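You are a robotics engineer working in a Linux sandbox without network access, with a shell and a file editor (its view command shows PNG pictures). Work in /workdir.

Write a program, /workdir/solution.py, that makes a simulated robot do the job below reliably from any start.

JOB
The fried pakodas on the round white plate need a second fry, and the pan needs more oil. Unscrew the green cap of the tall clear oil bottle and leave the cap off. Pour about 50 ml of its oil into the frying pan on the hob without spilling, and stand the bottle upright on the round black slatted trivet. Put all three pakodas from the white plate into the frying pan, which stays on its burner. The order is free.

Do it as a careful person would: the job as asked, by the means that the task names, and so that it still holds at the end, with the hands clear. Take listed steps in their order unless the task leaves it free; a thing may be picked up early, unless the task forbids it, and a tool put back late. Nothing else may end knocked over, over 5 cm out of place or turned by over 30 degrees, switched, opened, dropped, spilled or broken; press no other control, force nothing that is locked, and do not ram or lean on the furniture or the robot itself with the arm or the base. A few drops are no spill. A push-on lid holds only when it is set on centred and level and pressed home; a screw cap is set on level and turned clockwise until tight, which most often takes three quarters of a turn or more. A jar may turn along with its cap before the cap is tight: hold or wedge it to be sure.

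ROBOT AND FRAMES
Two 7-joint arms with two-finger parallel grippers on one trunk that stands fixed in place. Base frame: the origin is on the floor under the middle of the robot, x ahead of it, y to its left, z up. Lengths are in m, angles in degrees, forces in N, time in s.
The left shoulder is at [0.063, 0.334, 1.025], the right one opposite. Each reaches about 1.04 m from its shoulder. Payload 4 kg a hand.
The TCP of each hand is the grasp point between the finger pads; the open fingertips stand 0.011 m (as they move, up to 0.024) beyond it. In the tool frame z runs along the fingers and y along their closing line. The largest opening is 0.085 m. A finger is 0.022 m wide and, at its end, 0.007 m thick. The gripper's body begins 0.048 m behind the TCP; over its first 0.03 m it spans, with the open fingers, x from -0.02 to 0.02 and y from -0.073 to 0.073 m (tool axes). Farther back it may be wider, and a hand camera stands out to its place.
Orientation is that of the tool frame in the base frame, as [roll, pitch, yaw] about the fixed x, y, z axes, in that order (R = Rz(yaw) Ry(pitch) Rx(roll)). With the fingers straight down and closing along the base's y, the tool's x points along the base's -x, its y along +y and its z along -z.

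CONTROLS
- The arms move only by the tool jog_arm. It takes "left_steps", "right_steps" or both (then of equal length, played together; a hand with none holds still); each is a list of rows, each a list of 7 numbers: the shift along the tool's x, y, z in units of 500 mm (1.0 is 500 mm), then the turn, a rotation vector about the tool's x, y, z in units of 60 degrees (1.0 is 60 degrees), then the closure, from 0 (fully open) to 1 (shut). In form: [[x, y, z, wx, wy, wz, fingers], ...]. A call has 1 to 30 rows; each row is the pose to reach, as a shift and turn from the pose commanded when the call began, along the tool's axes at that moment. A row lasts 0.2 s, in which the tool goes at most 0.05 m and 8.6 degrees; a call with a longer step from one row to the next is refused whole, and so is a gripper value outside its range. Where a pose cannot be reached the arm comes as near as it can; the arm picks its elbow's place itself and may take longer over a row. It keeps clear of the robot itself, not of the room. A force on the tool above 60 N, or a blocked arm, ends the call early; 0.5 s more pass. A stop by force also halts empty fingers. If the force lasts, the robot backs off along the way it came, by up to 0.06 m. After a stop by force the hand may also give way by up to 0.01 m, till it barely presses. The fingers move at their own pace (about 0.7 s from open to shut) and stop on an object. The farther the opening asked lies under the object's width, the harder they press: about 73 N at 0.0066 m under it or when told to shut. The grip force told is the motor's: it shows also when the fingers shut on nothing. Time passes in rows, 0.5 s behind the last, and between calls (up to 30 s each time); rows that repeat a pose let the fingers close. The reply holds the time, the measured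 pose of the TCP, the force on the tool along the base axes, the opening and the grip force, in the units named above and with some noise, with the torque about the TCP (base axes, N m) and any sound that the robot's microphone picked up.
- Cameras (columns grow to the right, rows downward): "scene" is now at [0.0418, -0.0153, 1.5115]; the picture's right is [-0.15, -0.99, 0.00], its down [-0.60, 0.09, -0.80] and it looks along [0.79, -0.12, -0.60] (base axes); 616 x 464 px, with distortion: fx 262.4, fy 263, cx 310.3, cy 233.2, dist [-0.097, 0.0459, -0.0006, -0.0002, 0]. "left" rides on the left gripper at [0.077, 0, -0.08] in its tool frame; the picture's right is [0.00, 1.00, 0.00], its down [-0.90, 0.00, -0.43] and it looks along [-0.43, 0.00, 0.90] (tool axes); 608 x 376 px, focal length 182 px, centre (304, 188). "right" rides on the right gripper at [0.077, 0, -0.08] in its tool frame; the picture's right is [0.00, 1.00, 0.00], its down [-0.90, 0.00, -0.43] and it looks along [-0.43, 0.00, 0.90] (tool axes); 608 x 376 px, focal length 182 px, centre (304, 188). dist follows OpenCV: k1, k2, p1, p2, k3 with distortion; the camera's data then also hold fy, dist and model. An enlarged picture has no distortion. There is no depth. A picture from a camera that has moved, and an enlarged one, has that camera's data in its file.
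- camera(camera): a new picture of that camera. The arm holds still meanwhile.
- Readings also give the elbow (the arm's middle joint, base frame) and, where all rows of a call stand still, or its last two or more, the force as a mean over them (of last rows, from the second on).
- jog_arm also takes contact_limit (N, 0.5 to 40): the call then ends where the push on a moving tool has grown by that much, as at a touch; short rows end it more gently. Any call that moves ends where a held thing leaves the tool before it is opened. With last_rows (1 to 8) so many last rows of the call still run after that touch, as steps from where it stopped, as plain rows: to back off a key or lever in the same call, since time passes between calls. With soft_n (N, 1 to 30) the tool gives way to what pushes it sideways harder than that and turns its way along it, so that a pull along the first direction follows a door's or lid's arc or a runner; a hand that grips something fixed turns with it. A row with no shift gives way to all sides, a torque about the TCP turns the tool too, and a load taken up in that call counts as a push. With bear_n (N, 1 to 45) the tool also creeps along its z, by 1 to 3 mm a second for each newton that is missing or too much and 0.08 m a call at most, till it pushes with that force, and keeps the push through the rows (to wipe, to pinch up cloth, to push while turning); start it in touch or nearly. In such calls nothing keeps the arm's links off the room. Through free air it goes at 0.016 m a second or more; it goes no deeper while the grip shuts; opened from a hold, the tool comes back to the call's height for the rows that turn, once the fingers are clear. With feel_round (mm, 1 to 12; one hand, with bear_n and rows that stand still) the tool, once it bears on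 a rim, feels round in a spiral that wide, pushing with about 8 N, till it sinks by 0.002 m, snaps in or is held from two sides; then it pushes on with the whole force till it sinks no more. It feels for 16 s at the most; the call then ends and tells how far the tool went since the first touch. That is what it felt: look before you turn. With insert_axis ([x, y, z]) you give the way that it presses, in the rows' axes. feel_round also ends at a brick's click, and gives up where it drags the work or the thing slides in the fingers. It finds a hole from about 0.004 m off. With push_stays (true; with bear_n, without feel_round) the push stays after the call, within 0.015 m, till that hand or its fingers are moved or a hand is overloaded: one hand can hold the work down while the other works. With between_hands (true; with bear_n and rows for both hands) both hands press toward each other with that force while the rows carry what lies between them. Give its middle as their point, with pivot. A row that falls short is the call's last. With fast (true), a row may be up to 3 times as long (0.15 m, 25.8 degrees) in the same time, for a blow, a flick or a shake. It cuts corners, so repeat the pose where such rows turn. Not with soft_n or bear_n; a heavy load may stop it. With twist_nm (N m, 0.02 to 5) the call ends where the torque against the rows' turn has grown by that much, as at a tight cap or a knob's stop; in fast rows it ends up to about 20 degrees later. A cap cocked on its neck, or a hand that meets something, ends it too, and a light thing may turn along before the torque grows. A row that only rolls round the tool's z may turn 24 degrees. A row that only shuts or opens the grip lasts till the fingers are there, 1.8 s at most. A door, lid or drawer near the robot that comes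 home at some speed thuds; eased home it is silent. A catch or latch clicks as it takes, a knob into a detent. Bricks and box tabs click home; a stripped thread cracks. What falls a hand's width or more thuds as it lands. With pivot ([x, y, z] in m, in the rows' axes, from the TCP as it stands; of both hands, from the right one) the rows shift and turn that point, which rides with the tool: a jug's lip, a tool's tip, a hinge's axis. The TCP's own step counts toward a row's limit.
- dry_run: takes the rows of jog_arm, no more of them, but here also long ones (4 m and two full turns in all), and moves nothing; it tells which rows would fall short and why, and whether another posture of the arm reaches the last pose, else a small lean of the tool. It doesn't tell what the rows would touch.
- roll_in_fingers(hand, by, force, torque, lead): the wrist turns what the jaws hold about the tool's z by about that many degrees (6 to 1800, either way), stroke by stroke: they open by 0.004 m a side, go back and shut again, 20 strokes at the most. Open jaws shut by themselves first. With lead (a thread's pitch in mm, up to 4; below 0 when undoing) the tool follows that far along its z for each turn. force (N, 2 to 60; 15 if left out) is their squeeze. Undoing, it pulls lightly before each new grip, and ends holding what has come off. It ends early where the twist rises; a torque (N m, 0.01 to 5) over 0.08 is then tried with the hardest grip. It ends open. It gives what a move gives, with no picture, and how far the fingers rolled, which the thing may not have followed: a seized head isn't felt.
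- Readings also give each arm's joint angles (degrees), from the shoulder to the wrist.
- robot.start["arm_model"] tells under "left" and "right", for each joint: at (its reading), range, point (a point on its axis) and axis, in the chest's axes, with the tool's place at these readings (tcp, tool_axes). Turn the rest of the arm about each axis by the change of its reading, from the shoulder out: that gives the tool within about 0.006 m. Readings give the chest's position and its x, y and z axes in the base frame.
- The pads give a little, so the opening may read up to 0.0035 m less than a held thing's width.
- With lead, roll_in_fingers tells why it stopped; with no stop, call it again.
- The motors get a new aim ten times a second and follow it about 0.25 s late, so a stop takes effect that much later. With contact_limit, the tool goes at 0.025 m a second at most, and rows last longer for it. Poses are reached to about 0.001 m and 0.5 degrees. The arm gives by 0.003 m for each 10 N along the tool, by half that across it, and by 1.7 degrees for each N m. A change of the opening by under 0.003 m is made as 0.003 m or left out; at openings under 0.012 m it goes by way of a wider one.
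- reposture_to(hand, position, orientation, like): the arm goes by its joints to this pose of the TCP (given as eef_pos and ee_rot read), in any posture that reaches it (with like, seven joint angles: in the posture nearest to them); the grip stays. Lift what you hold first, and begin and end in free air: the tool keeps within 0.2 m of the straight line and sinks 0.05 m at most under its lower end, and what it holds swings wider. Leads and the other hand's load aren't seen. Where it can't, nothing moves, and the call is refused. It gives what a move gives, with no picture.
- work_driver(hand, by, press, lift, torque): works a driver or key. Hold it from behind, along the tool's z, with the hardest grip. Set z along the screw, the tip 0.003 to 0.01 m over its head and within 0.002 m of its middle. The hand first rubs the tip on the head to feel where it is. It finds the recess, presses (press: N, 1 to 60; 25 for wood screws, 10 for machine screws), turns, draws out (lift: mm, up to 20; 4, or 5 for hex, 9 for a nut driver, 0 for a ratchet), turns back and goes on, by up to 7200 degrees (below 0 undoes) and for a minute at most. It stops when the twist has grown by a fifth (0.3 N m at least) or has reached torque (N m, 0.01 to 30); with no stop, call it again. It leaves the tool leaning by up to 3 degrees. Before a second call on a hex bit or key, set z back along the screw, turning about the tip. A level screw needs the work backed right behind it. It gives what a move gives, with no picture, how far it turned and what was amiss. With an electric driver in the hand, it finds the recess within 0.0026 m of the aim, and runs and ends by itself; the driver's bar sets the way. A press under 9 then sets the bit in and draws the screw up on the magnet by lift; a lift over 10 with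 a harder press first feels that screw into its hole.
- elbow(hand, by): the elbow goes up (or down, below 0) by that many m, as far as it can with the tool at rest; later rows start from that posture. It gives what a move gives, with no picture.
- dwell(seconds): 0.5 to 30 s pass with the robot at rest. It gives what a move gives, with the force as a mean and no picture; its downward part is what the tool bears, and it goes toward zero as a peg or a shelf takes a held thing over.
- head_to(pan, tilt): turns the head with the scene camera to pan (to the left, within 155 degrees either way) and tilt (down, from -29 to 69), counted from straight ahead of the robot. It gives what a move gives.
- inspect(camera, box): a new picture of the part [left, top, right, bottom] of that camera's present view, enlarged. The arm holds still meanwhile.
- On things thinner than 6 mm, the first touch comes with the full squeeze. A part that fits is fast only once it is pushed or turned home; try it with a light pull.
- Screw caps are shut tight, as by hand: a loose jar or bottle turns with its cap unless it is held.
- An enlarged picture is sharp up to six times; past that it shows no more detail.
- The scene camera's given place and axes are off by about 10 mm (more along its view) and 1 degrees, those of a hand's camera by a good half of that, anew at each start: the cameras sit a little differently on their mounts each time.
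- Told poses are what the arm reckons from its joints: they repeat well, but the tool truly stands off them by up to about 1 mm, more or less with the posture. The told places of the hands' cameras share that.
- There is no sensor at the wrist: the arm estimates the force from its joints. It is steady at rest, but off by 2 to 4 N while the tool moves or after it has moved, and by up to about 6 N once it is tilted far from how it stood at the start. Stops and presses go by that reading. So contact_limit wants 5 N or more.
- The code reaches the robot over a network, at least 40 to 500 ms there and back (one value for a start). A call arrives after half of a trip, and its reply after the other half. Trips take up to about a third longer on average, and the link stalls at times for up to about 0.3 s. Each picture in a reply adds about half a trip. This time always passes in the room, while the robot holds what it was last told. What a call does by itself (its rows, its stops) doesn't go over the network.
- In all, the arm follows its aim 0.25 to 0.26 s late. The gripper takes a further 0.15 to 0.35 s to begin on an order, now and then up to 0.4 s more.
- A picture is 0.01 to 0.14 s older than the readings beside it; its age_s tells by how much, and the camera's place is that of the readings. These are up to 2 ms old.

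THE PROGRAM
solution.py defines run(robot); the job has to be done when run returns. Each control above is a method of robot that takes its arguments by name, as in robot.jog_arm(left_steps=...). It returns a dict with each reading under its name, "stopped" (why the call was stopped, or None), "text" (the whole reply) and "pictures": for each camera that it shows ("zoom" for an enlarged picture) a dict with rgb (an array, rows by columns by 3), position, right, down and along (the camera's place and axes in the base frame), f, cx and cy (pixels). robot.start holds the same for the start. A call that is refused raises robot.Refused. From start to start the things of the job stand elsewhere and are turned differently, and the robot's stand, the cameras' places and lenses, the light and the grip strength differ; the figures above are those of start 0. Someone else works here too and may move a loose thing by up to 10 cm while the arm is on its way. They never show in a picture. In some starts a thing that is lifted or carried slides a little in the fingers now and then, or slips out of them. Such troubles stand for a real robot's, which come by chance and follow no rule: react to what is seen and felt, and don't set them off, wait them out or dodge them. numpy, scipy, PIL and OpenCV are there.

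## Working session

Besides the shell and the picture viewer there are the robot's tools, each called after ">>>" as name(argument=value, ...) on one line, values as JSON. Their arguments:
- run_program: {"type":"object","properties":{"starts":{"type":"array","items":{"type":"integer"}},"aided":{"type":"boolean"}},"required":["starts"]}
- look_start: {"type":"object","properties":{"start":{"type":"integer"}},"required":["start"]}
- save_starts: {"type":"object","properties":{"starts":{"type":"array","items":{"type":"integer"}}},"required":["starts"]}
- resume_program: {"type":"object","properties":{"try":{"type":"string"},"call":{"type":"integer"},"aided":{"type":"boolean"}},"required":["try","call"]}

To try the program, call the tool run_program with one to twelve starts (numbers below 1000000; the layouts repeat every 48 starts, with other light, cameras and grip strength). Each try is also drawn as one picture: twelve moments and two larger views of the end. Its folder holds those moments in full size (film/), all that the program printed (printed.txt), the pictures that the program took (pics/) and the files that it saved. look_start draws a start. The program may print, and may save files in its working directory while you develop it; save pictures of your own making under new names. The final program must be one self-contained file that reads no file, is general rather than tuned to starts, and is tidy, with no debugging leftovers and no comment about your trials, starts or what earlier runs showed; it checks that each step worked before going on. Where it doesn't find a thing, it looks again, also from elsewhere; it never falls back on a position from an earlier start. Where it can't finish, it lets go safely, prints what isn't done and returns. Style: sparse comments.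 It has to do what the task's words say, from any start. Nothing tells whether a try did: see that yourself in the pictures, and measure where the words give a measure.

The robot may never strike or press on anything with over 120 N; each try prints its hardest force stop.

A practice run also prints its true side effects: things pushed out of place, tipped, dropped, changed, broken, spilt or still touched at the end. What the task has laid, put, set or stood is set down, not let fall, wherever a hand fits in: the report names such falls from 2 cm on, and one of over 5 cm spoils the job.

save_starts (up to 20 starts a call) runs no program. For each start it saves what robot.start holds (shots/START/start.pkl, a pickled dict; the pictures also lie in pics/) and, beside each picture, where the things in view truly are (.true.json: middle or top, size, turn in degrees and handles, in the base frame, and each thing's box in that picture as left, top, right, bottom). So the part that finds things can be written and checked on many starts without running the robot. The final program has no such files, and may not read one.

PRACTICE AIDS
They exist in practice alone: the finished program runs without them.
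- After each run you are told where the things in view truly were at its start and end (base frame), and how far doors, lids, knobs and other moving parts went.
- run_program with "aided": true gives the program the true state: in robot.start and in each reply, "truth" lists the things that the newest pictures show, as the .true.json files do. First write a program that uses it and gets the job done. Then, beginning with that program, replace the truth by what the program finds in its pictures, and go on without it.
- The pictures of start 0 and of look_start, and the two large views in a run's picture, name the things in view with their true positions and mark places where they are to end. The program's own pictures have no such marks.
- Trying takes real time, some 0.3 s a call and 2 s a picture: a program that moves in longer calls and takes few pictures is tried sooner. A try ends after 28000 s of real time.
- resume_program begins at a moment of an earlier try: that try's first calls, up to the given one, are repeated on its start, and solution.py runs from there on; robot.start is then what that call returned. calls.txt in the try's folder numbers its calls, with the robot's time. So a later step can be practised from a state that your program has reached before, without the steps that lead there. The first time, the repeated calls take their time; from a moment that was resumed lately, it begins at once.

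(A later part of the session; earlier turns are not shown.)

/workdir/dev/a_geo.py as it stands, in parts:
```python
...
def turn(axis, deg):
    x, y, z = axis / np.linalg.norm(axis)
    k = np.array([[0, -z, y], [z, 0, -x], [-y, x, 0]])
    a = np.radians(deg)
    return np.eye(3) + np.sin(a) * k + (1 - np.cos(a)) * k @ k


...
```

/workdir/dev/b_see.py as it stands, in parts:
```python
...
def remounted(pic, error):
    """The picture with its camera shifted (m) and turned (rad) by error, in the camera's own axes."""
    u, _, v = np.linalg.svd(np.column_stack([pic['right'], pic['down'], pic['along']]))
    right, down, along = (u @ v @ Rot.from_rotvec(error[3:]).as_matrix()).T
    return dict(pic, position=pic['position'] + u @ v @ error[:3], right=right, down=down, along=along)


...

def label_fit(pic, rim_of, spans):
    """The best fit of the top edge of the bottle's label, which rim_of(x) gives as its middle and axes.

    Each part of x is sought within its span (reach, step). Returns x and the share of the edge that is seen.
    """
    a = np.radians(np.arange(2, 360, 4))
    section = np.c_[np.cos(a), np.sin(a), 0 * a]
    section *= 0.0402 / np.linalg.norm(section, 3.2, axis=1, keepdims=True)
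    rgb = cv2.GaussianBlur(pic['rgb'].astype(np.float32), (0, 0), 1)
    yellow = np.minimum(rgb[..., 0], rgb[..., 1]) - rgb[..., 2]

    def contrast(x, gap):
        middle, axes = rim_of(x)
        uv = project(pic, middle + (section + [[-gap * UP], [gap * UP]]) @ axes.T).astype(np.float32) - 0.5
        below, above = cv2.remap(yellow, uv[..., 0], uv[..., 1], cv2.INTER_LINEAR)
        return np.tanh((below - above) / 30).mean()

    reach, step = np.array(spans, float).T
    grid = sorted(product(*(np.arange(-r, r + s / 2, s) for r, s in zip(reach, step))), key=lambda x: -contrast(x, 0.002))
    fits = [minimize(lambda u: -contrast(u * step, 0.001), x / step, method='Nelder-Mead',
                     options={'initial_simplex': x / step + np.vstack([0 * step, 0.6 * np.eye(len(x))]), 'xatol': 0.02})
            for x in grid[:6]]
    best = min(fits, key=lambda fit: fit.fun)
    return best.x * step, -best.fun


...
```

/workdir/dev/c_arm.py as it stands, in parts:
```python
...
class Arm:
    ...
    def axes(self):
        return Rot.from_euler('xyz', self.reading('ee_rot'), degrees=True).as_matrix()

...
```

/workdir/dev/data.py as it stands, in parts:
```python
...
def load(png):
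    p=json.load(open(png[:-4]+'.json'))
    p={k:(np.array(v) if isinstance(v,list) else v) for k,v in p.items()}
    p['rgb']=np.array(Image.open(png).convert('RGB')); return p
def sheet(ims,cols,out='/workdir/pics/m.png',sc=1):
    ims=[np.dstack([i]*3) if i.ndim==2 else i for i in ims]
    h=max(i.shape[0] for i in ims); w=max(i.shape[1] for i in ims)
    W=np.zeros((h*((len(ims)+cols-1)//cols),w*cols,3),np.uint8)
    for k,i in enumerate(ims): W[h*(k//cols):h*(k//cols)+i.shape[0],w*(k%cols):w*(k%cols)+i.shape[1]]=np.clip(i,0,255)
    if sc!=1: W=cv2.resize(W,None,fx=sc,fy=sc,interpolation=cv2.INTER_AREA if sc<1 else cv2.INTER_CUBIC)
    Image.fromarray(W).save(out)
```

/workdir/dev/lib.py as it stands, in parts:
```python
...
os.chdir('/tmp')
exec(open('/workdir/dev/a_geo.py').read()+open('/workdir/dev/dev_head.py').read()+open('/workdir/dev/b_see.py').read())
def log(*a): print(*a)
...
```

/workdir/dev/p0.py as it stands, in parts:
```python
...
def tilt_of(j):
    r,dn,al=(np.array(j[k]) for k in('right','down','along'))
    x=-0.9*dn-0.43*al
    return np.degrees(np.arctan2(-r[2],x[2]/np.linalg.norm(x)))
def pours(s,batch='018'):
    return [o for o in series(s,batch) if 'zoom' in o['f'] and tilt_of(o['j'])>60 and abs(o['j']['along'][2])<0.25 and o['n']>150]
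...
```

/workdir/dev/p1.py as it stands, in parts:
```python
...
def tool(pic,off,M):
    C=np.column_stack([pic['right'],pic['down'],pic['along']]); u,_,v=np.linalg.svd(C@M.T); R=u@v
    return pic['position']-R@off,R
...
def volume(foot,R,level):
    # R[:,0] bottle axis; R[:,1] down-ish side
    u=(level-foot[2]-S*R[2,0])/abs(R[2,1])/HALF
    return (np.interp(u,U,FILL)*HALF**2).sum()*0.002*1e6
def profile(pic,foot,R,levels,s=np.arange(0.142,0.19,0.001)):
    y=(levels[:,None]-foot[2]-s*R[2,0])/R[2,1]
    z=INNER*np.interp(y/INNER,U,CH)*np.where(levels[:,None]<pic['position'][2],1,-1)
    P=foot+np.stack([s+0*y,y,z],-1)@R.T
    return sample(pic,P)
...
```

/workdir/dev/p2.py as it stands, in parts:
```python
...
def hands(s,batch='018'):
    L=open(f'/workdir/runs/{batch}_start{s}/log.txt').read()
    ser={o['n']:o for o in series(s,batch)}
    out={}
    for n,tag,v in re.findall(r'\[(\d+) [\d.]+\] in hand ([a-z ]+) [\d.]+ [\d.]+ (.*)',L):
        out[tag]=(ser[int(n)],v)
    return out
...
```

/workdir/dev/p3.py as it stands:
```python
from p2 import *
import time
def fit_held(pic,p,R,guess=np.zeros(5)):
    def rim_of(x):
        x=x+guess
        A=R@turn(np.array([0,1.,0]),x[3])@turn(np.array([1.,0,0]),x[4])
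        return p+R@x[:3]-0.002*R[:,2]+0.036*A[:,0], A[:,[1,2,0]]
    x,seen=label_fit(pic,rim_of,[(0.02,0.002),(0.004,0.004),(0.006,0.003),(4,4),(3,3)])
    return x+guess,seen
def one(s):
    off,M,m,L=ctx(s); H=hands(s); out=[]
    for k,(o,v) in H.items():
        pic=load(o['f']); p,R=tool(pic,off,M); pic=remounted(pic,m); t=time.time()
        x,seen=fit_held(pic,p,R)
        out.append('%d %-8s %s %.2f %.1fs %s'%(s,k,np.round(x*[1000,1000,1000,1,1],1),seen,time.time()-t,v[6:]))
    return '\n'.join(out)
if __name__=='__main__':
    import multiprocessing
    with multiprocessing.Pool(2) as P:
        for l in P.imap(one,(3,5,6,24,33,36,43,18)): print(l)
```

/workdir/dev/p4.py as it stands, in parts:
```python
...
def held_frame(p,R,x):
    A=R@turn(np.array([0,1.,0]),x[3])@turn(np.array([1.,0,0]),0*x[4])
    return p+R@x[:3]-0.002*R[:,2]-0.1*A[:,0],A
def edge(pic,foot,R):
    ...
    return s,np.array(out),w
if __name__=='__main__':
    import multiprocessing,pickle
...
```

View /workdir/pics/m.png

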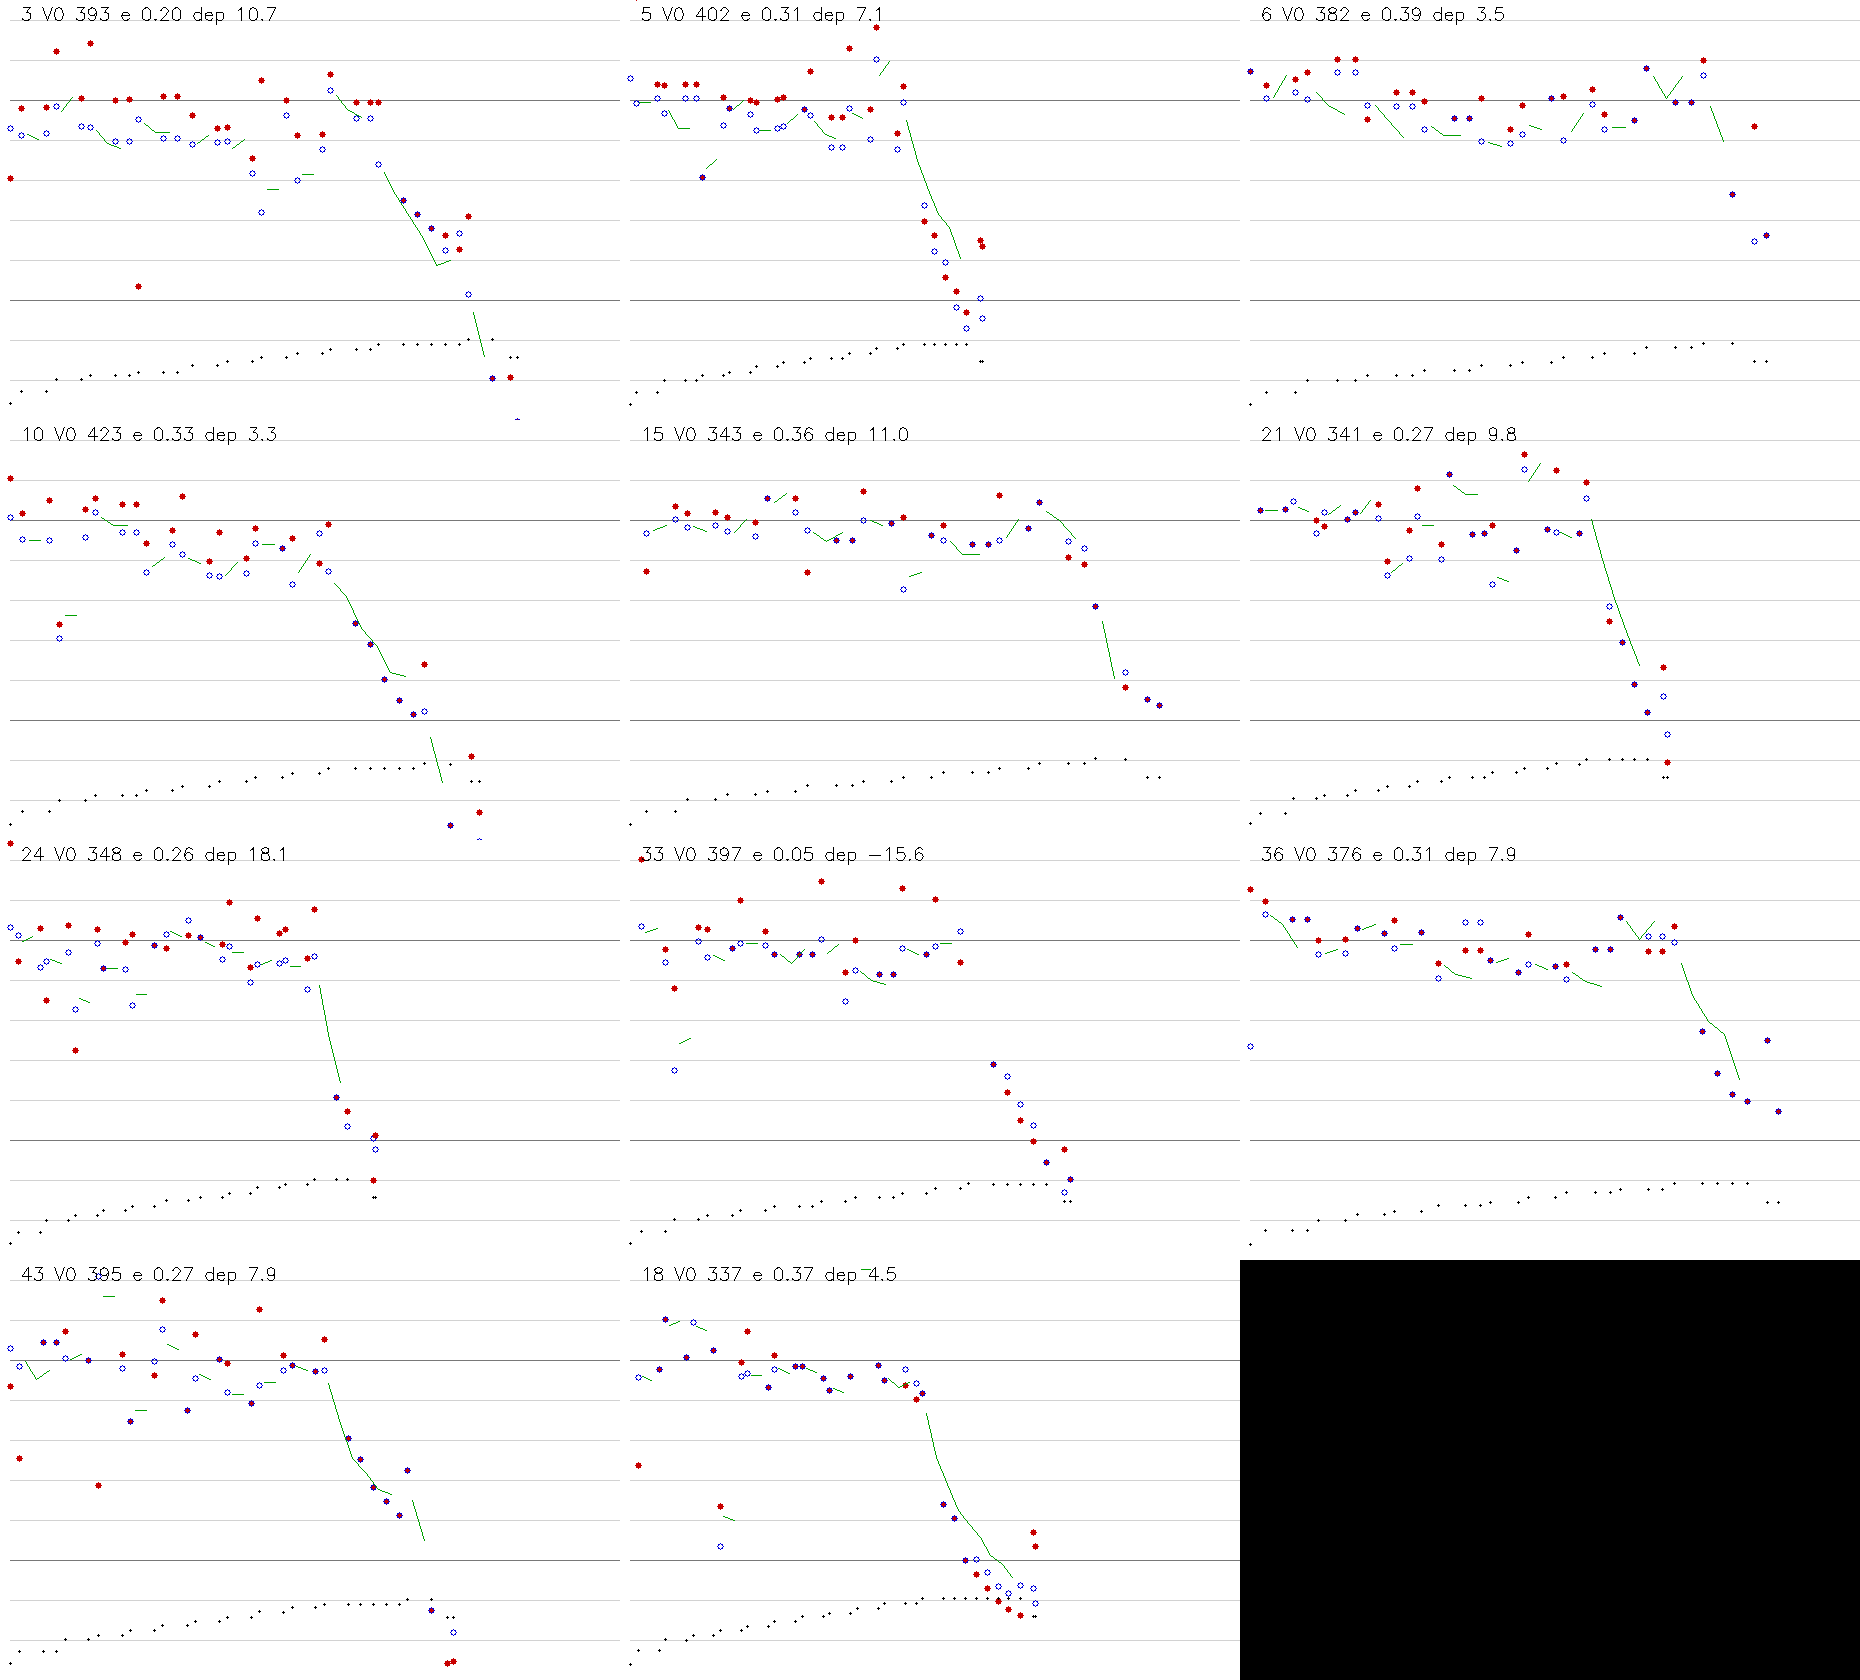

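```bash
cd /workdir/dev; cat > p5.py <<'E'
from p4 import *
def edge2(pic,foot,R,s=np.arange(0.085,0.2,0.001)):
    e,h,sl=edge(pic,foot,R)
    lv=h+np.arange(0.003,-0.003,-0.00005)
    rgb,seen=profile(pic,foot,R,lv,s)
    return rgb,h
ims=[]
for s in (5,21,43):
    off,M,m,L=ctx(s); H=hands(s)
    pic=load(H['tilted'][0]['f']); p,R=tool(pic,off,M); x,_=fit_held(remounted(pic,m),p,R)
    P=pours(s); last=None; k=0
    for o,o2 in zip(P,P[1:]):
        if abs(tilt_of(o['j'])-tilt_of(o2['j']))<0.5 or tilt_of(o['j'])<81: continue
        pic=load(o['f']); p,R=tool(pic,off,M); pic=remounted(pic,m)
        foot,A=held_frame(p,R,x)
        rgb,h=edge2(pic,foot,A); im=cv2.resize(np.clip(rgb,0,255).astype(np.uint8),None,fx=2,fy=1.5).copy()
        cv2.putText(im,'%.2f %.0f'%(np.degrees(np.arccos(A[2,0])),volume(foot,A,h)),(2,14),0,0.5,(255,0,0))
        im[90,::6]=(255,0,0); ims.append(im); k+=1
        if k==8: break
sheet(ims,8)
E
OMP_NUM_THREADS=1 python3 p5.py; python3 - <<'E'
import pickle,numpy as np
res=pickle.load(open('/tmp/res.pkl','rb')); A=[];B=[]
for s,o,w in res:
    for l in w:
        if len(l)>=5 and l[-1,1]>15:
            m=(o[:,0]>l[1,0])&(o[:,0]<l[-1,0]+1.6)
            t=o[m,0]; f=np.polyval(np.polyfit(l[:,0],l[:,1],2),t)
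            sv=np.polyfit(t,-o[m,2],1)[0]; sf=np.polyfit(t,f,1)[0]
            print(s,m.sum(),'vision %.2f force %.2f'%(sv,sf),np.round(t-t[0],1),np.round(o[m,2][0]-o[m,2],1),np.round(f-f[0],1)); A.append(sv*np.ptp(t));B.append(sf*np.ptp(t))
print(sum(A)/sum(B))
E
```

```text
3 5 vision 1.62 force 1.97 [0.  1.9 3.7 5.5 7.4] [ 0.   3.5  7.   8.8 12.3] [ 0.   5.8  9.9 12.9 14.6]
5 5 vision 4.20 force 3.82 [0.  1.4 2.9 4.3 5.7] [ 0.   3.6 14.1 17.7 22.9] [ 0.   6.8 13.  17.8 21.8]
10 5 vision 3.06 force 2.21 [0.  2.  3.9 5.9 7.8] [ 0.   5.3 14.1 19.3 22.8] [ 0.   5.8 10.4 14.3 17.3]
21 4 vision 4.71 force 4.99 [0.  1.7 3.3 5. ] [ 0.   5.2 15.7 22.6] [ 0.   9.6 17.6 24.9]
33 5 vision 3.48 force 2.57 [0.  1.8 3.6 5.3 7.1] [ 0.   7.  14.  19.3 24.6] [ 0.   7.6 13.2 16.6 18.2]
36 4 vision 2.84 force 3.50 [0.  2.  4.1 6.1] [ 0.  10.5 15.8 17.5] [ 0.   6.8 14.2 21.3]
43 5 vision 2.89 force 1.69 [0.  1.7 3.4 5.1 6.8] [ 0.   5.3 12.3 15.8 19.3] [ 0.   6.5 10.6 12.3 11.5]
18 8 vision 2.79 force 2.54 [ 0.   1.5  2.9  4.4  5.8  7.3  8.7 10.2] [ 0.   3.5 13.9 17.3 20.8 24.2 26.  27.7] [ 0.   6.8 12.2 17.  20.6 23.4 25.1 25.9]
1.1146710083951612
```

View /workdir/pics/m.png

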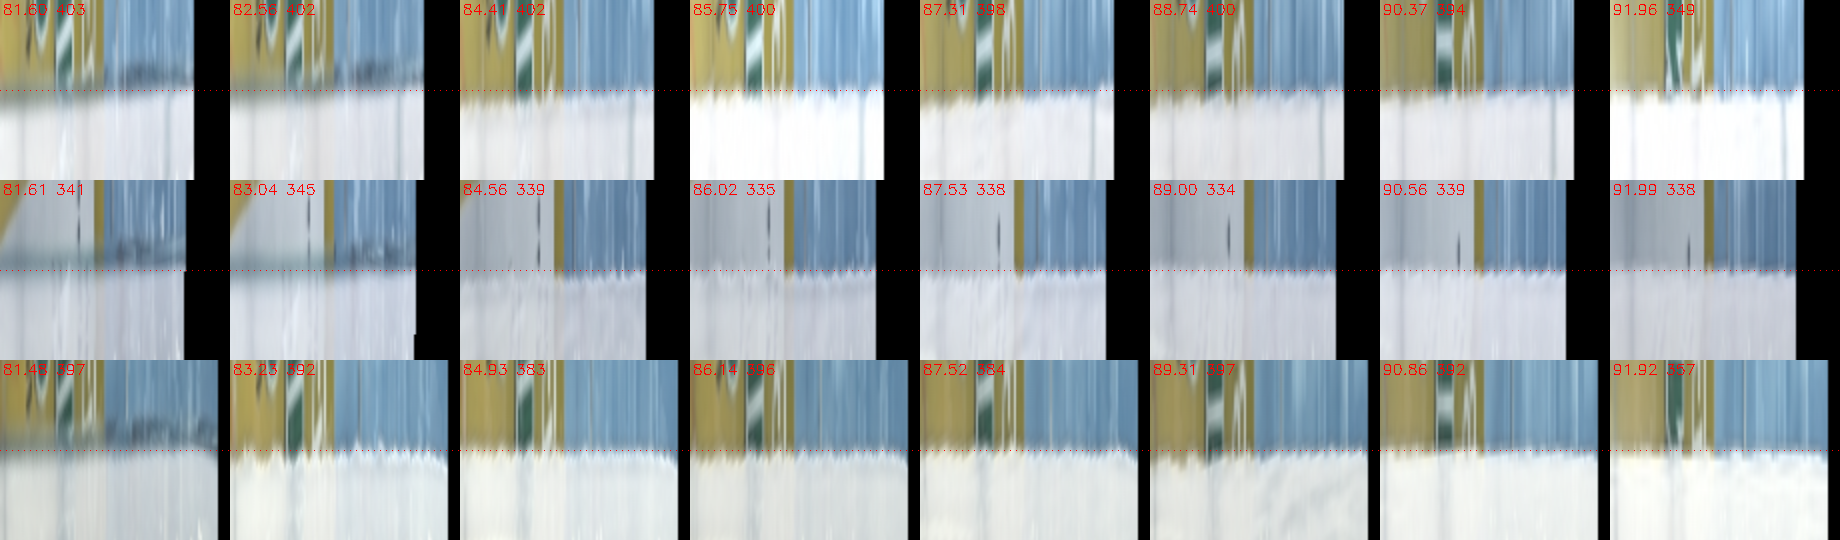

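```bash
cd /workdir/dev; for f in e11 e12 e13 e14 e15 e16; do echo "#### $f"; cat $f.py | cut -c1-220; done
```

```text
#### e11


def order(arm, w, rows, moving):
    arm.asked = w
    t = arm.link.now['t']
    steps = [[0.0, 0.0, (0.0015 if moving and i % 2 == 0 else 0.0) * (-1 if order.k % 2 else 1), 0, 0, 0, float(1 - w / OPEN)] for i in range(rows)]
    order.k += bool(moving and rows % 2)
    r = arm.link.call('jog_arm', **{arm.hand + '_steps': steps})
    return [round(r['t'] - t, 1), round(arm.width * 1000, 1), arm.squeeze] + (['STOP'] if r['stopped'] else [])
order.k = 0

def rest(arm):
    r = arm.link.call('dwell', seconds=0.5)
    return [round(arm.width * 1000, 1), arm.squeeze]

def run(robot):
    job = Job(robot); _JOB.append(job)
    rng = np.random.default_rng(list(__import__('os').urandom(4)))
    b = job.link.truth['sunflower oil bottle'][0]['centre']
    near = lambda L: any(apart(b, p + (0,)) < 0.004 for p in L)
    if near([(0.449, -0.299), (0.435, -0.448), (0.456, -0.384), (0.346, -0.367)]):
        arm = job.right
        arm.go(RIGHT_POST, tool_axes(arm.yaw_to(RIGHT_POST), 90))
        R = tool_axes(arm.yaw_to(np.array(b)), 90)
        arm.move(at_height(b, CAP_GRIP + 0.04), R); arm.settle(at_height(b, CAP_GRIP + 0.04), R)
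        arm.feel_to(at_height(b, CAP_GRIP), R); arm.settle(at_height(b, CAP_GRIP), R)
        arm.grip(0.035)
        while job.link.now['t'] < 330:
            wide = float(rng.choice([0.042, 0.047]))
            order(arm, wide, 3, False)
            w = round(float(rng.uniform(0.0352, 0.0392)), 4); moving = int(rng.random() < 0.4); rows = int(rng.choice([1, 1, 2, 3, 4] if not moving else [2, 3, 4, 5, 6]))
            log('CAP', w * 1000, wide * 1000, moving, rows, order(arm, w, rows, moving), rest(arm), rest(arm))
    elif near([(0.415, -0.327), (0.647, -0.511)]):
        arm = job.right
        while job.link.now['t'] < 330:
            order(arm, 0.05, 1, False); base = order(arm, 0.04, 3, False)
            d = float(rng.choice([-0.5, -1, -1.4, -1.7, -2.2, -2.8, -3.2, -3.6, -5, -7, 1, 2, 2.8, 3.2])); moving = int(rng.random() < 0.4); rows = int(rng.choice([1, 1, 2, 3] if not moving else [2, 3, 4, 5]))
            log('AIR', d, base[1], moving, rows, order(arm, 0.04 + d / 1000, rows, moving), rest(arm), rest(arm))
    else:
        job.survey()
        try:
            job.move_pakodas()
        except Unfinished as e:
            log(e)
#### e12


def order(arm, w, kind):
    arm.asked = w
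    t = arm.link.now['t']
    c = float(1 - w / OPEN)
    if kind == 'A': steps = [[0.0] * 6 + [c]]
    if kind == 'B': steps = [[0.0] * 6 + [c]] * 3
    if kind == 'C': steps = [[0, 0, z / 500, 0, 0, 0, c] for z in (-1.2, -1.8, -1.2, -0.6, 0)]
    r = arm.link.robot.jog_arm(**{arm.hand + '_steps': steps})
    arm.link.now = r
    return [round(r['t'] - t, 1), round(arm.width * 1000, 1), arm.squeeze] + ([r['stopped'][:60]] if r['stopped'] else [])

def rest(arm):
    r = arm.link.call('dwell', seconds=0.5)
    return [round(arm.width * 1000, 1), arm.squeeze]

def run(robot):
    job = Job(robot); _JOB.append(job)
    rng = np.random.default_rng(list(__import__('os').urandom(4)))
    arm = job.left
    job.plate = job.search('plate', find_plate, arm.calibrate(LEFT_POST, -35))
    job.pan = np.array([0.85, 0, PAN_RIM])
    done = []
    def pinch(width):
        done.append(arm.pos)
        home, R = arm.pos, arm.axes
        log('NEW', round(width * 1000, 1))
        for i in range(200):
            if job.link.now['t'] > 400: break
            kind = str(rng.choice(['A', 'B', 'C']))
            w = round(float(rng.choice([0.0250, 0.0262, 0.0272]) + rng.uniform(-0.0003, 0.0003)), 4)
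            wide = arm.width
            a = order(arm, w, kind); b = rest(arm)
            c = order(arm, float(rng.choice([0.033, 0.038])), 'A'); d = rest(arm)
            log('CYC', kind, round(w * 1000, 1), round(wide * 1000, 1), a, b, round(arm.asked * 1000), c, d, 'dz %.1f' % ((arm.pos - home)[2] * 1000))
            if np.linalg.norm(arm.pos - home) > 0.0006: arm.move(home, R)
            if w < 0.0256 and b[1] < 2.5: break
        return False
    job.pinch = pinch
    for _ in range(5):
        if job.link.now['t'] > 350: break
        lumps = job.pakodas_on_plate()
        fresh = [p for p in lumps if all(apart(p, d) > 0.02 for d in done)]
        if not fresh: break
        first = fresh[int(rng.integers(len(fresh)))]
        job.pan = first
        job.pick_pakoda(lumps)
#### e13


def order(arm, w, kind):
    c = lambda w: float(1 - w / OPEN)
    w0 = arm.width
    arm.asked = w
    t = arm.link.now['t']
    opt = {}
    wig = lambda n: [(-0.6 if i % 2 == 0 else 0.0) / 500 for i in range(n)]
    steps = [[0.0] * 6 + [c(w)]] * 4
    if kind == 'A': steps = steps[:1]
    if kind == 'soft': opt = dict(soft_n=30)
    if kind == 'lim': opt = dict(contact_limit=30)
    if kind == 'bear': opt = dict(bear_n=2)
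    if kind == 'back1': steps = [[0, 0, z, 0, 0, 0, c(w - 0.0033 * (i < 1))] for i, z in enumerate(wig(10))]
    if kind == 'back2': steps = [[0, 0, z, 0, 0, 0, c(w - 0.0033 * (i < 2))] for i, z in enumerate(wig(10))]
    if kind == 'ramp': steps = [[0, 0, z, 0, 0, 0, c(w0 + (w - w0) * min(1, (i + 1) / 12))] for i, z in enumerate(wig(18))]
    if kind == 'T': steps = [[0, 0, -0.6 / 500, 0, 0, 0, c(w)]]
    r = arm.link.robot.jog_arm(**{arm.hand + '_steps': steps}, **opt)
    arm.link.now = r
    return [round(r['t'] - t, 1), round(arm.width * 1000, 1), arm.squeeze] + ([r['stopped'][:60]] if r['stopped'] else [])

def rest(arm):
    r = arm.link.call('dwell', seconds=0.5)
    return [round(arm.width * 1000, 1), arm.squeeze]

def run(robot):
    job = Job(robot); _JOB.append(job)
    rng = np.random.default_rng(list(__import__('os').urandom(4)))
    b = job.link.truth['sunflower oil bottle'][0]['centre']
    near = lambda L: any(apart(b, p + (0,)) < 0.004 for p in L)
    role = 'mix'
    if near([(0.507, -0.346)]): role = 'cap'
    if near([(0.449, -0.299)]): role = 'trace'
    if near([(0.346, -0.367)]): role = 'right'
    if near([(0.525, -0.524), (0.456, -0.384), (0.355, -0.407)]): role = 'roll'
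    log('ROLE', role)
    END = 380
    if role == 'cap':
        arm = job.right
        arm.go(RIGHT_POST, tool_axes(arm.yaw_to(RIGHT_POST), 90))
        R = tool_axes(arm.yaw_to(np.array(b)), 90)
        arm.move(at_height(b, CAP_GRIP + 0.04), R); arm.settle(at_height(b, CAP_GRIP + 0.04), R)
        arm.feel_to(at_height(b, CAP_GRIP), R); arm.settle(at_height(b, CAP_GRIP), R)
        log('NEW', 36)
        while job.link.now['t'] < END:
            c = order(arm, 0.043, 'A')
            w = round(float(rng.uniform(0.0325, 0.0352)), 4)
            kind = str(rng.choice(['A', 'B']))
            log('CYC', kind, round(w * 1000, 1), 43, order(arm, w, kind), rest(arm), 43, c, c, 'dz 0')
        return
    if role == 'right':
        job.left.go(np.array([0.3, 0.6, 1.2]), tool_axes(45, 90))
        job.right.calibrate(RIGHT_POST, 25)
        job.left = job.right
        job.right.move(np.array([0.45, 0.1, 1.15]), tool_axes(job.right.yaw_to(np.array([0.45, 0.1, 1.15])), 90))
        job.plate = job.search('plate', find_plate, [job.right.look()])
    else:
        job.plate = job.search('plate', find_plate, job.left.calibrate(LEFT_POST, -35))
    arm = job.left
    done = []
    def pinch(width):
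        done.append(arm.pos)
        home, R = arm.pos, arm.axes
        log('NEW', round(width * 1000, 1))
        if role == 'roll':
            for i in range(14):
                if job.link.now['t'] > END: break
                t = job.link.now['t']
                force, lead = float(rng.choice([3, 6])), [-0.1, -2][i % 2]
                r = job.link.call('roll_in_fingers', hand='left', by=-6, force=force, lead=lead)
                log('ROLL', force, lead, round(r['t'] - t, 1), arm.width, arm.squeeze, (arm.pos - home) * 1000, r['text'][:200].replace('\n', ' ') if i < 2 else str(r['stopped'])[:60], rest(arm))
                if arm.squeeze > 1:
                    arm.asked = arm.width - 0.0005
                    arm.move(home, R); log('  kept', arm.width, arm.squeeze, rest(arm))
                order(arm, 0.036, 'A'); arm.move(home, R)
            return False
        w0, misses = 0.0285, 0
        for i in range(200):
            if job.link.now['t'] > END: break
            kind = str(rng.choice(['B', 'high', 'soft', 'lim', 'back1', 'back2', 'ramp'])) if role == 'mix' else 'T' if role == 'trace' else 'B'
            w = round(w0 - float(rng.uniform(0.0012, 0.002) if 'back' in kind else rng.uniform(0.002, 0.003)), 4)
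            if kind == 'high': arm.move(home + 0.004 * UP, R)
            wide = arm.width
            a = order(arm, w, kind)
            if role == 'trace':
                n = job.link.count
                for _ in range(12): job.link.picture('left')
                log('PICS', i, n)
            b = rest(arm)
            c = order(arm, w0 + 0.007, 'A')
            log('CYC', kind, round(w * 1000, 1), round(wide * 1000, 1), a, b, round(arm.asked * 1000), c, c, 'dz %.1f' % ((arm.pos - home)[2] * 1000))
            if np.linalg.norm(arm.pos - home) > 0.0006: arm.move(home, R)
            if b[0] / 1000 > w + 0.0035: continue
            if b[1] < 1.5: w0 -= 0.002; misses += 1
            else: w0 = 0.5 * w0 + 0.5 * (b[0] + 0.14 * b[1]) / 1000; misses = 0
            if misses > 3 or w0 < 0.016 or (role == 'trace' and i > 30): break
        if role == 'trace': job.link.now['t'] = 999
        return False
    job.pinch = pinch
    for _ in range(6):
        if job.link.now['t'] > END - 50 or (role == 'trace' and done): break
        lumps = job.pakodas_on_plate()
        fresh = [p for p in lumps if all(apart(p, d) > 0.02 for d in done)] or lumps
        if not fresh: break
        job.pan = max(fresh, key=lambda p: p[0])
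        job.pick_pakoda(lumps)
#### e14


def order(arm, w, kind):
    c = lambda w: float(1 - w / OPEN)
    t = arm.link.now['t']
    wig = lambda n: [(-0.6 if i % 2 == 0 else 0.0) / 500 for i in range(n)]
    if kind == 'A':
        steps = [[0.0] * 6 + [c(w)]]
    else:
        back, rows = {'K1': (1.4, 1), 'K2': (0.3, 1), 'K3': (3.3, 1), 'K5': (3.3, 2), 'K8': (2.3, 1)}[kind]
        steps = [[0, 0, z, 0, 0, 0, c(w + back / 1000 * (i >= rows))] for i, z in enumerate(wig(4))]
    arm.asked = (1 - steps[-1][-1]) * OPEN
    r = arm.link.robot.jog_arm(**{arm.hand + '_steps': steps})
    arm.link.now = r
    return [round(r['t'] - t, 1), round(arm.width * 1000, 1), arm.squeeze] + ([r['stopped'][:60]] if r['stopped'] else [])

def rest(arm):
    r = arm.link.call('dwell', seconds=0.5)
    return [round(arm.width * 1000, 1), arm.squeeze]

def run(robot):
    job = Job(robot); _JOB.append(job)
    rng = np.random.default_rng(list(__import__('os').urandom(4)))
    b = job.link.truth['sunflower oil bottle'][0]['centre']
    spots = [(0.449, -0.299), (0.415, -0.327), (0.549, -0.44), (0.647, -0.511), (0.416, -0.265), (0.435, -0.448), (0.525, -0.524), (0.346, -0.367), (0.456, -0.384), (0.355, -0.407), (0.564, -0.453), (0.507, -0.346)]
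    kind = 'K1 K3 K5 K8 K2 K3 K1 K5 K8 K2 K3 K1'.split()[int(np.argmin([apart(b, p + (0,)) for p in spots]))]
    END = 270
    job.plate = job.search('plate', find_plate, job.left.calibrate(LEFT_POST, -35))
    arm = job.left
    done = []
    def pinch(width):
        done.append(arm.pos)
        home, R = arm.pos, arm.axes
        log('NEW', round(width * 1000, 1))
        misses = 0
        for i in range(22):
            if job.link.now['t'] > END: break
            w = round(0.0252 + float(rng.uniform(-0.0004, 0.0004)), 4)
            wide = arm.width
            a = order(arm, w, kind)
            b = rest(arm)
            c = order(arm, 0.036, 'A')
            log('CYC', kind, round(w * 1000, 1), round(wide * 1000, 1), a, b, round(arm.asked * 1000), c, c, 'dz %.1f' % ((arm.pos - home)[2] * 1000))
            if np.linalg.norm(arm.pos - home) > 0.0006: arm.move(home, R)
            misses = misses + 1 if b[1] < 2 else 0
            if misses > 4 or (b[0] < 26.2 and b[1] < 2): break
        return False
    job.pinch = pinch
    for _ in range(5):
        if job.link.now['t'] > END - 35: break
        lumps = job.pakodas_on_plate()
        fresh = [p for p in lumps if all(apart(p, d) > 0.02 for d in done)]
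        if not fresh: break
        job.pan = max(fresh, key=lambda p: p[0] - 0.3 * p[1])
        job.pick_pakoda(lumps)
#### e15


def run(robot):
    import traceback
    job = Job(robot); _JOB.append(job)
    rng = np.random.default_rng(list(__import__('os').urandom(4)))
    views = job.left.calibrate(LEFT_POST, -35)
    job.plate = job.search('plate', find_plate, views)
    job.pan = job.search('pan', find_pan, views[::-1])
    arm = job.left
    b = job.link.truth['sunflower oil bottle'][0]['centre']
    spots = [(0.449, -0.299), (0.415, -0.327), (0.549, -0.44), (0.647, -0.511), (0.416, -0.265), (0.435, -0.448), (0.525, -0.524), (0.346, -0.367), (0.456, -0.384), (0.355, -0.407), (0.564, -0.453), (0.507, -0.346)]
    gap = [0.0271, 0.0263, 0.0255][int(np.argmin([apart(b, p + (0,)) for p in spots])) % 3]
    log('GAP', gap)
    def state(floor):
        return 'z%.1f f%.1f w%.1f s%.1f' % ((arm.pos[2] - fingertip(arm.width) - floor) * 1000, arm.reading('wrist_force')[2], arm.width * 1000, arm.squeeze)
    def near(lump):
        return min(job.link.truth['pakoda'], key=lambda t: apart(t['centre'], lump))
    def reach_round(lump, R, width):
        floor = lump[2] - PAKODA_HALF
        tip = fingertip(gap)
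        arm.asked = gap
        arm.move(lump + 0.045 * UP, R, angle=8.4)
        if job.sight_pakoda(lump, 0.012) is None:
            return False
        for i in range(3):
            t = near(lump)
            out = ['off %.1f yaw %.0f' % (((t['centre'] - lump) @ R[:, 1]) * 1000, wrap(t['yaw'] + 180 - bearing(R[:, 0]), 180))]
            arm.feel_to(at_height(lump, floor + 0.024 + tip), R, step=0.002, limit=7); out.append(state(floor))
            ok = arm.feel_to(at_height(lump, floor + 0.013 + tip), R, step=0.0008, limit=12); out.append(state(floor))
            if ok:
                ok = arm.feel_to(at_height(lump, floor + 0.003 + tip), R, step=0.0008, limit=12); out.append(state(floor))
            down = arm.pos
            arm.move(arm.pos + 0.015 * UP, step=0.005); out.append(state(floor))
            arm.look(); t = near(lump)
            log('WEDGE', ok, ' | '.join(out), 'lift %.1f tilt %s' % ((t['centre'][2] - lump[2]) * 1000, t['tilt']))
            if i == 2 or job.link.now['t'] > 330:
                return True
            arm.feel_to(at_height(lump, down[2] + 0.003), step=0.003)
            arm.grip(0.036)
            arm.move(lump + 0.045 * UP, R, step=0.01)
            arm.grip(gap)
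            s = job.sight_pakoda(lump, 0.012)
            if s is None:
                return False
    job.reach_round = reach_round
    def pinch(width):
        return arm.squeeze > 1
    job.pinch = pinch
    try:
        for _ in range(4):
            if job.link.now['t'] > 300: break
            lumps = job.pakodas_on_plate()
            if not lumps: break
            if job.pick_pakoda(lumps):
                job.held_at[2] += 0.015
                job.held_at = np.array([0, 0, fingertip(gap) - 0.008])
                job.place_pakoda()
    except Exception:
        log(traceback.format_exc())
#### e16


def run(robot):
    import traceback
    job = Job(robot); _JOB.append(job)
    arm = job.left
    floor = PLATE_FLOOR
    def state():
        return 'z%.1f f%.1f w%.1f s%.1f' % ((arm.pos[2] - fingertip(arm.width) - floor) * 1000, arm.reading('wrist_force')[2], arm.width * 1000, arm.squeeze)
    def near(lump):
        return min(job.link.truth['pakoda'], key=lambda t: apart(t['centre'], lump))
    def row(w):
        arm.asked = w
        job.link.call('jog_arm', left_steps=[[0.0] * 6 + [float(1 - w / OPEN)]])
    lumps = [np.array(t['centre']) for t in job.link.truth['pakoda']]
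    lumps.sort(key=lambda p: p[1])
    try:
        for k, (lump, until, gap, kind) in enumerate(zip(lumps, (130, 210, 290), (0.0263, 0.0268, 0.0263), ('open', 'open', 'close'))):
            R = tool_axes(-90, 90)
            if k == 0:
                arm.go(lump + 0.1 * UP, R)
            arm.move(at_height(arm.pos, lump[2] + 0.06))
            arm.move(lump + 0.06 * UP, R)
            tip = fingertip(gap)
            log('NEW', k, kind, gap)
            misses = 0
            while job.link.now['t'] < until and misses < 2:
                arm.look(); t = near(lump); lump = np.array(t['centre'])
                R = tool_axes(t['yaw'], 90)
                arm.asked = 0.019 if kind == 'open' else 0.036
                arm.move(at_height(lump, floor + 0.031 + tip), R, step=0.01)
                out = ['%.1f' % (arm.width * 1000)]
                row(gap); out.append(state())
                if kind == 'open':
                    ok = arm.feel_to(at_height(lump, floor + 0.016 + tip), R, step=0.003, limit=12)
                    ok = arm.feel_to(at_height(lump, floor + 0.003 + tip), R, step=0.001, limit=12); out.append(state())
                else:
                    for z in (18, 16, 14, 12, 10, 7, 3):
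                        ok = arm.feel_to(at_height(lump, floor + z / 1000 + tip), R, step=0.002, limit=12); out.append(state())
                down = arm.pos
                arm.move(arm.pos + 0.006 * UP, step=0.006); out.append(state())
                misses = misses + 1 if arm.squeeze < 0.5 else 0
                arm.move(arm.pos - 0.004 * UP, step=0.006); out.append(state())
                log('WEDGE', ok, ' | '.join(out))
                row(0.036)
                arm.move(at_height(lump, floor + 0.034 + tip), R, step=0.012)
    except Exception:
        log(traceback.format_exc())
```

```bash
cd /workdir/dev; python3 - <<'E'
import re
s=open('b_see.py').read()
s=s.replace('''def label_fit(pic, rim_of, spans):
    """The best fit of the top edge of the bottle's label, which rim_of(x) gives as its middle and axes.

    Each part of x is sought within its span (reach, step). Returns x and the share of the edge that is seen.
    """
    a = np.radians(np.arange(2, 360, 4))
''','''def label_fit(pic, rim_of, spans, arc=(0, 360)):
    """The best fit of the top edge of the bottle's label, which rim_of(x) gives as its middle and axes.

    Each part of x is sought within its span (reach, step). Returns x and the share of the arc that is seen.
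    """
    a = np.radians(np.linspace(*arc, 90, endpoint=False))
''')
open('b_see.py','w').write(s)
E
cat > p6.py <<'E'
from p4 import *
def fit_half(pic,p,R,guess):
    def full(x): return guess+[x[0],0,x[1],x[2],0]
    def rim_of(x):
        x=full(x)
        A=R@turn(np.array([0,1.,0]),x[3])@turn(np.array([1.,0,0]),x[4])
        return p+R@x[:3]-0.002*R[:,2]+0.036*A[:,0], A[:,[1,2,0]]
    x,seen=label_fit(pic,rim_of,[(0.02,0.002),(0.006,0.003),(4,2)],(95,280))
    return full(x),seen
def one(s):
    off,M,m,L=ctx(s); H=hands(s); out=[]
    for k in ('at pan','tilted','poured','upright'):
        o,v=H[k]; pic=load(o['f']); p,R=tool(pic,off,M); pic=remounted(pic,m); t=time.time()
        if k=='at pan': g,seen=fit_held(pic,p,R)
        x,seen=fit_half(pic,p,R,g)
        out.append('%s %.2f'%(np.round((x-g)[[0,2,3]]*[1000,1000,1],1),seen))
        if k=='tilted': xt=x
    P=pours(s); rows=[]
    for o in P:
        pic=load(o['f']); p,R=tool(pic,off,M); pic=remounted(pic,m)
        foot,A=held_frame(p,R,xt)
        e,h,sl=edge(pic,foot,A)
        rows.append((o['t'],tilt_of(o['j']),volume(foot,A,h),(h-(foot+0.273*A[:,0]+0.0125*A[:,1])[2])*1000))
    r=np.array(rows); txt=[]
    for i in range(1,len(r)-1):
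        if r[i,1]>88 and r[i,1]-r[i-1,1]<0.5 and r[i,1]-r[i-1,1]>-0.5 and r[i+1,0]-r[i,0]>1.0 and abs(r[i+1,1]-r[i,1])<0.5: txt.append('%.1f:%.1f'%((r[i,3]+r[i+1,3])/2,(r[i,2]-r[i+1,2])/(r[i+1,0]-r[i,0])))
    return '%d %s\n    head:rate %s'%(s,' | '.join(out),' '.join(txt))
if __name__=='__main__':
    import multiprocessing
    with multiprocessing.Pool(2) as P:
        for l in P.imap(one,(3,5,6,10,15,21,24,33,36,43,18)): print(l)
E
OMP_NUM_THREADS=1 python3 p6.py
```

```text
3 [-0. -0. -0.] 0.76 | [-0.5  0.7  0.5] 0.64 | [-0.4 -0.1 -0.1] 0.55 | [-0.1 -0.3 -0. ] 0.76
    head:rate 2.5:0.0 5.4:1.9 5.2:1.9 5.0:2.0 4.8:0.9
5 [ 0.1 -0.2 -0.2] 0.81 | [-0.3  0.6  0.2] 0.68 | [-0.9  1.7  0.8] 0.64 | [ 0.1 -0.1 -0.1] 0.83
    head:rate 5.0:3.8 4.6:7.0 4.2:2.5 3.9:3.8
6 [-0.2  0.   0.1] 0.79 | [-0.6  0.7  0.5] 0.68 | [-0.5  0.2  0.2] 0.57 | [-0.2  0.1  0.1] 0.78
    head:rate 3.4:0.8
10 [-0.  -0.1 -0. ] 0.83 | [-0.5  0.6  0.4] 0.66 | [-0.7  1.2  0.7] 0.62 | [-0.8 -0.8  0.8] 0.79
    head:rate 4.2:2.7 3.8:4.6 3.4:1.8 3.2:1.9
15 [-0.  -0.1 -0.1] 0.71 | [-0.1  0.1 -0. ] 0.62 | [-0.8  1.5  0.7] 0.59 | [ 0.  -0.1 -0.1] 0.69
    head:rate -3.7:-0.0 4.4:1.7
21 [-0.  -0.2 -0. ] 0.79 | [-0.3  0.3  0.2] 0.68 | [-0.9  1.2  0.6] 0.61 | [-0.  -0.1 -0. ] 0.80
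    head:rate 6.8:3.1 6.4:6.5 5.9:4.1
24 [ 0.  -0.3 -0.1] 0.79 | [-0.2 -0.3 -0. ] 0.68 | [-0.3  0.1 -0. ] 0.66 | [-2.5 -1.4  0.1] 0.74
    head:rate 6.7:2.4
33 [-0.1 -0.2 -0.1] 0.83 | [-8.8 -2.4  1.4] 0.56 | [-8.8 -2.4  1.4] 0.47 | [-8.6 -2.2  1.7] 0.75
    head:rate 5.6:2.9 5.1:4.9 4.7:3.1 4.4:2.9
36 [-0.1 -0.  -0.1] 0.67 | [-6.1 -1.6  1. ] 0.52 | [-6.2 -1.5  1.1] 0.46 | [-6.  -1.6  1. ] 0.56
    head:rate -1.1:-0.0 1.5:-0.0 5.2:4.4 4.8:2.5 4.5:1.7
43 [-0.1 -0.1 -0.1] 0.75 | [-0.3 -0.   0. ] 0.70 | [-0.6  0.8  0.4] 0.64 | [-0.2 -0.1  0.1] 0.76
    head:rate 5.7:3.1 5.3:4.1 5.0:2.0 4.8:3.1
18 [-0.1 -0.1 -0.1] 0.74 | [-0.3  0.1  0.1] 0.64 | [-0.1 -0.1 -0. ] 0.62 | [-0.1 -0.1 -0.1] 0.75
    head:rate 4.2:2.3 6.6:2.3 6.2:7.4 5.8:2.3 5.6:2.5 5.4:2.3 5.3:1.3 5.2:1.1
```

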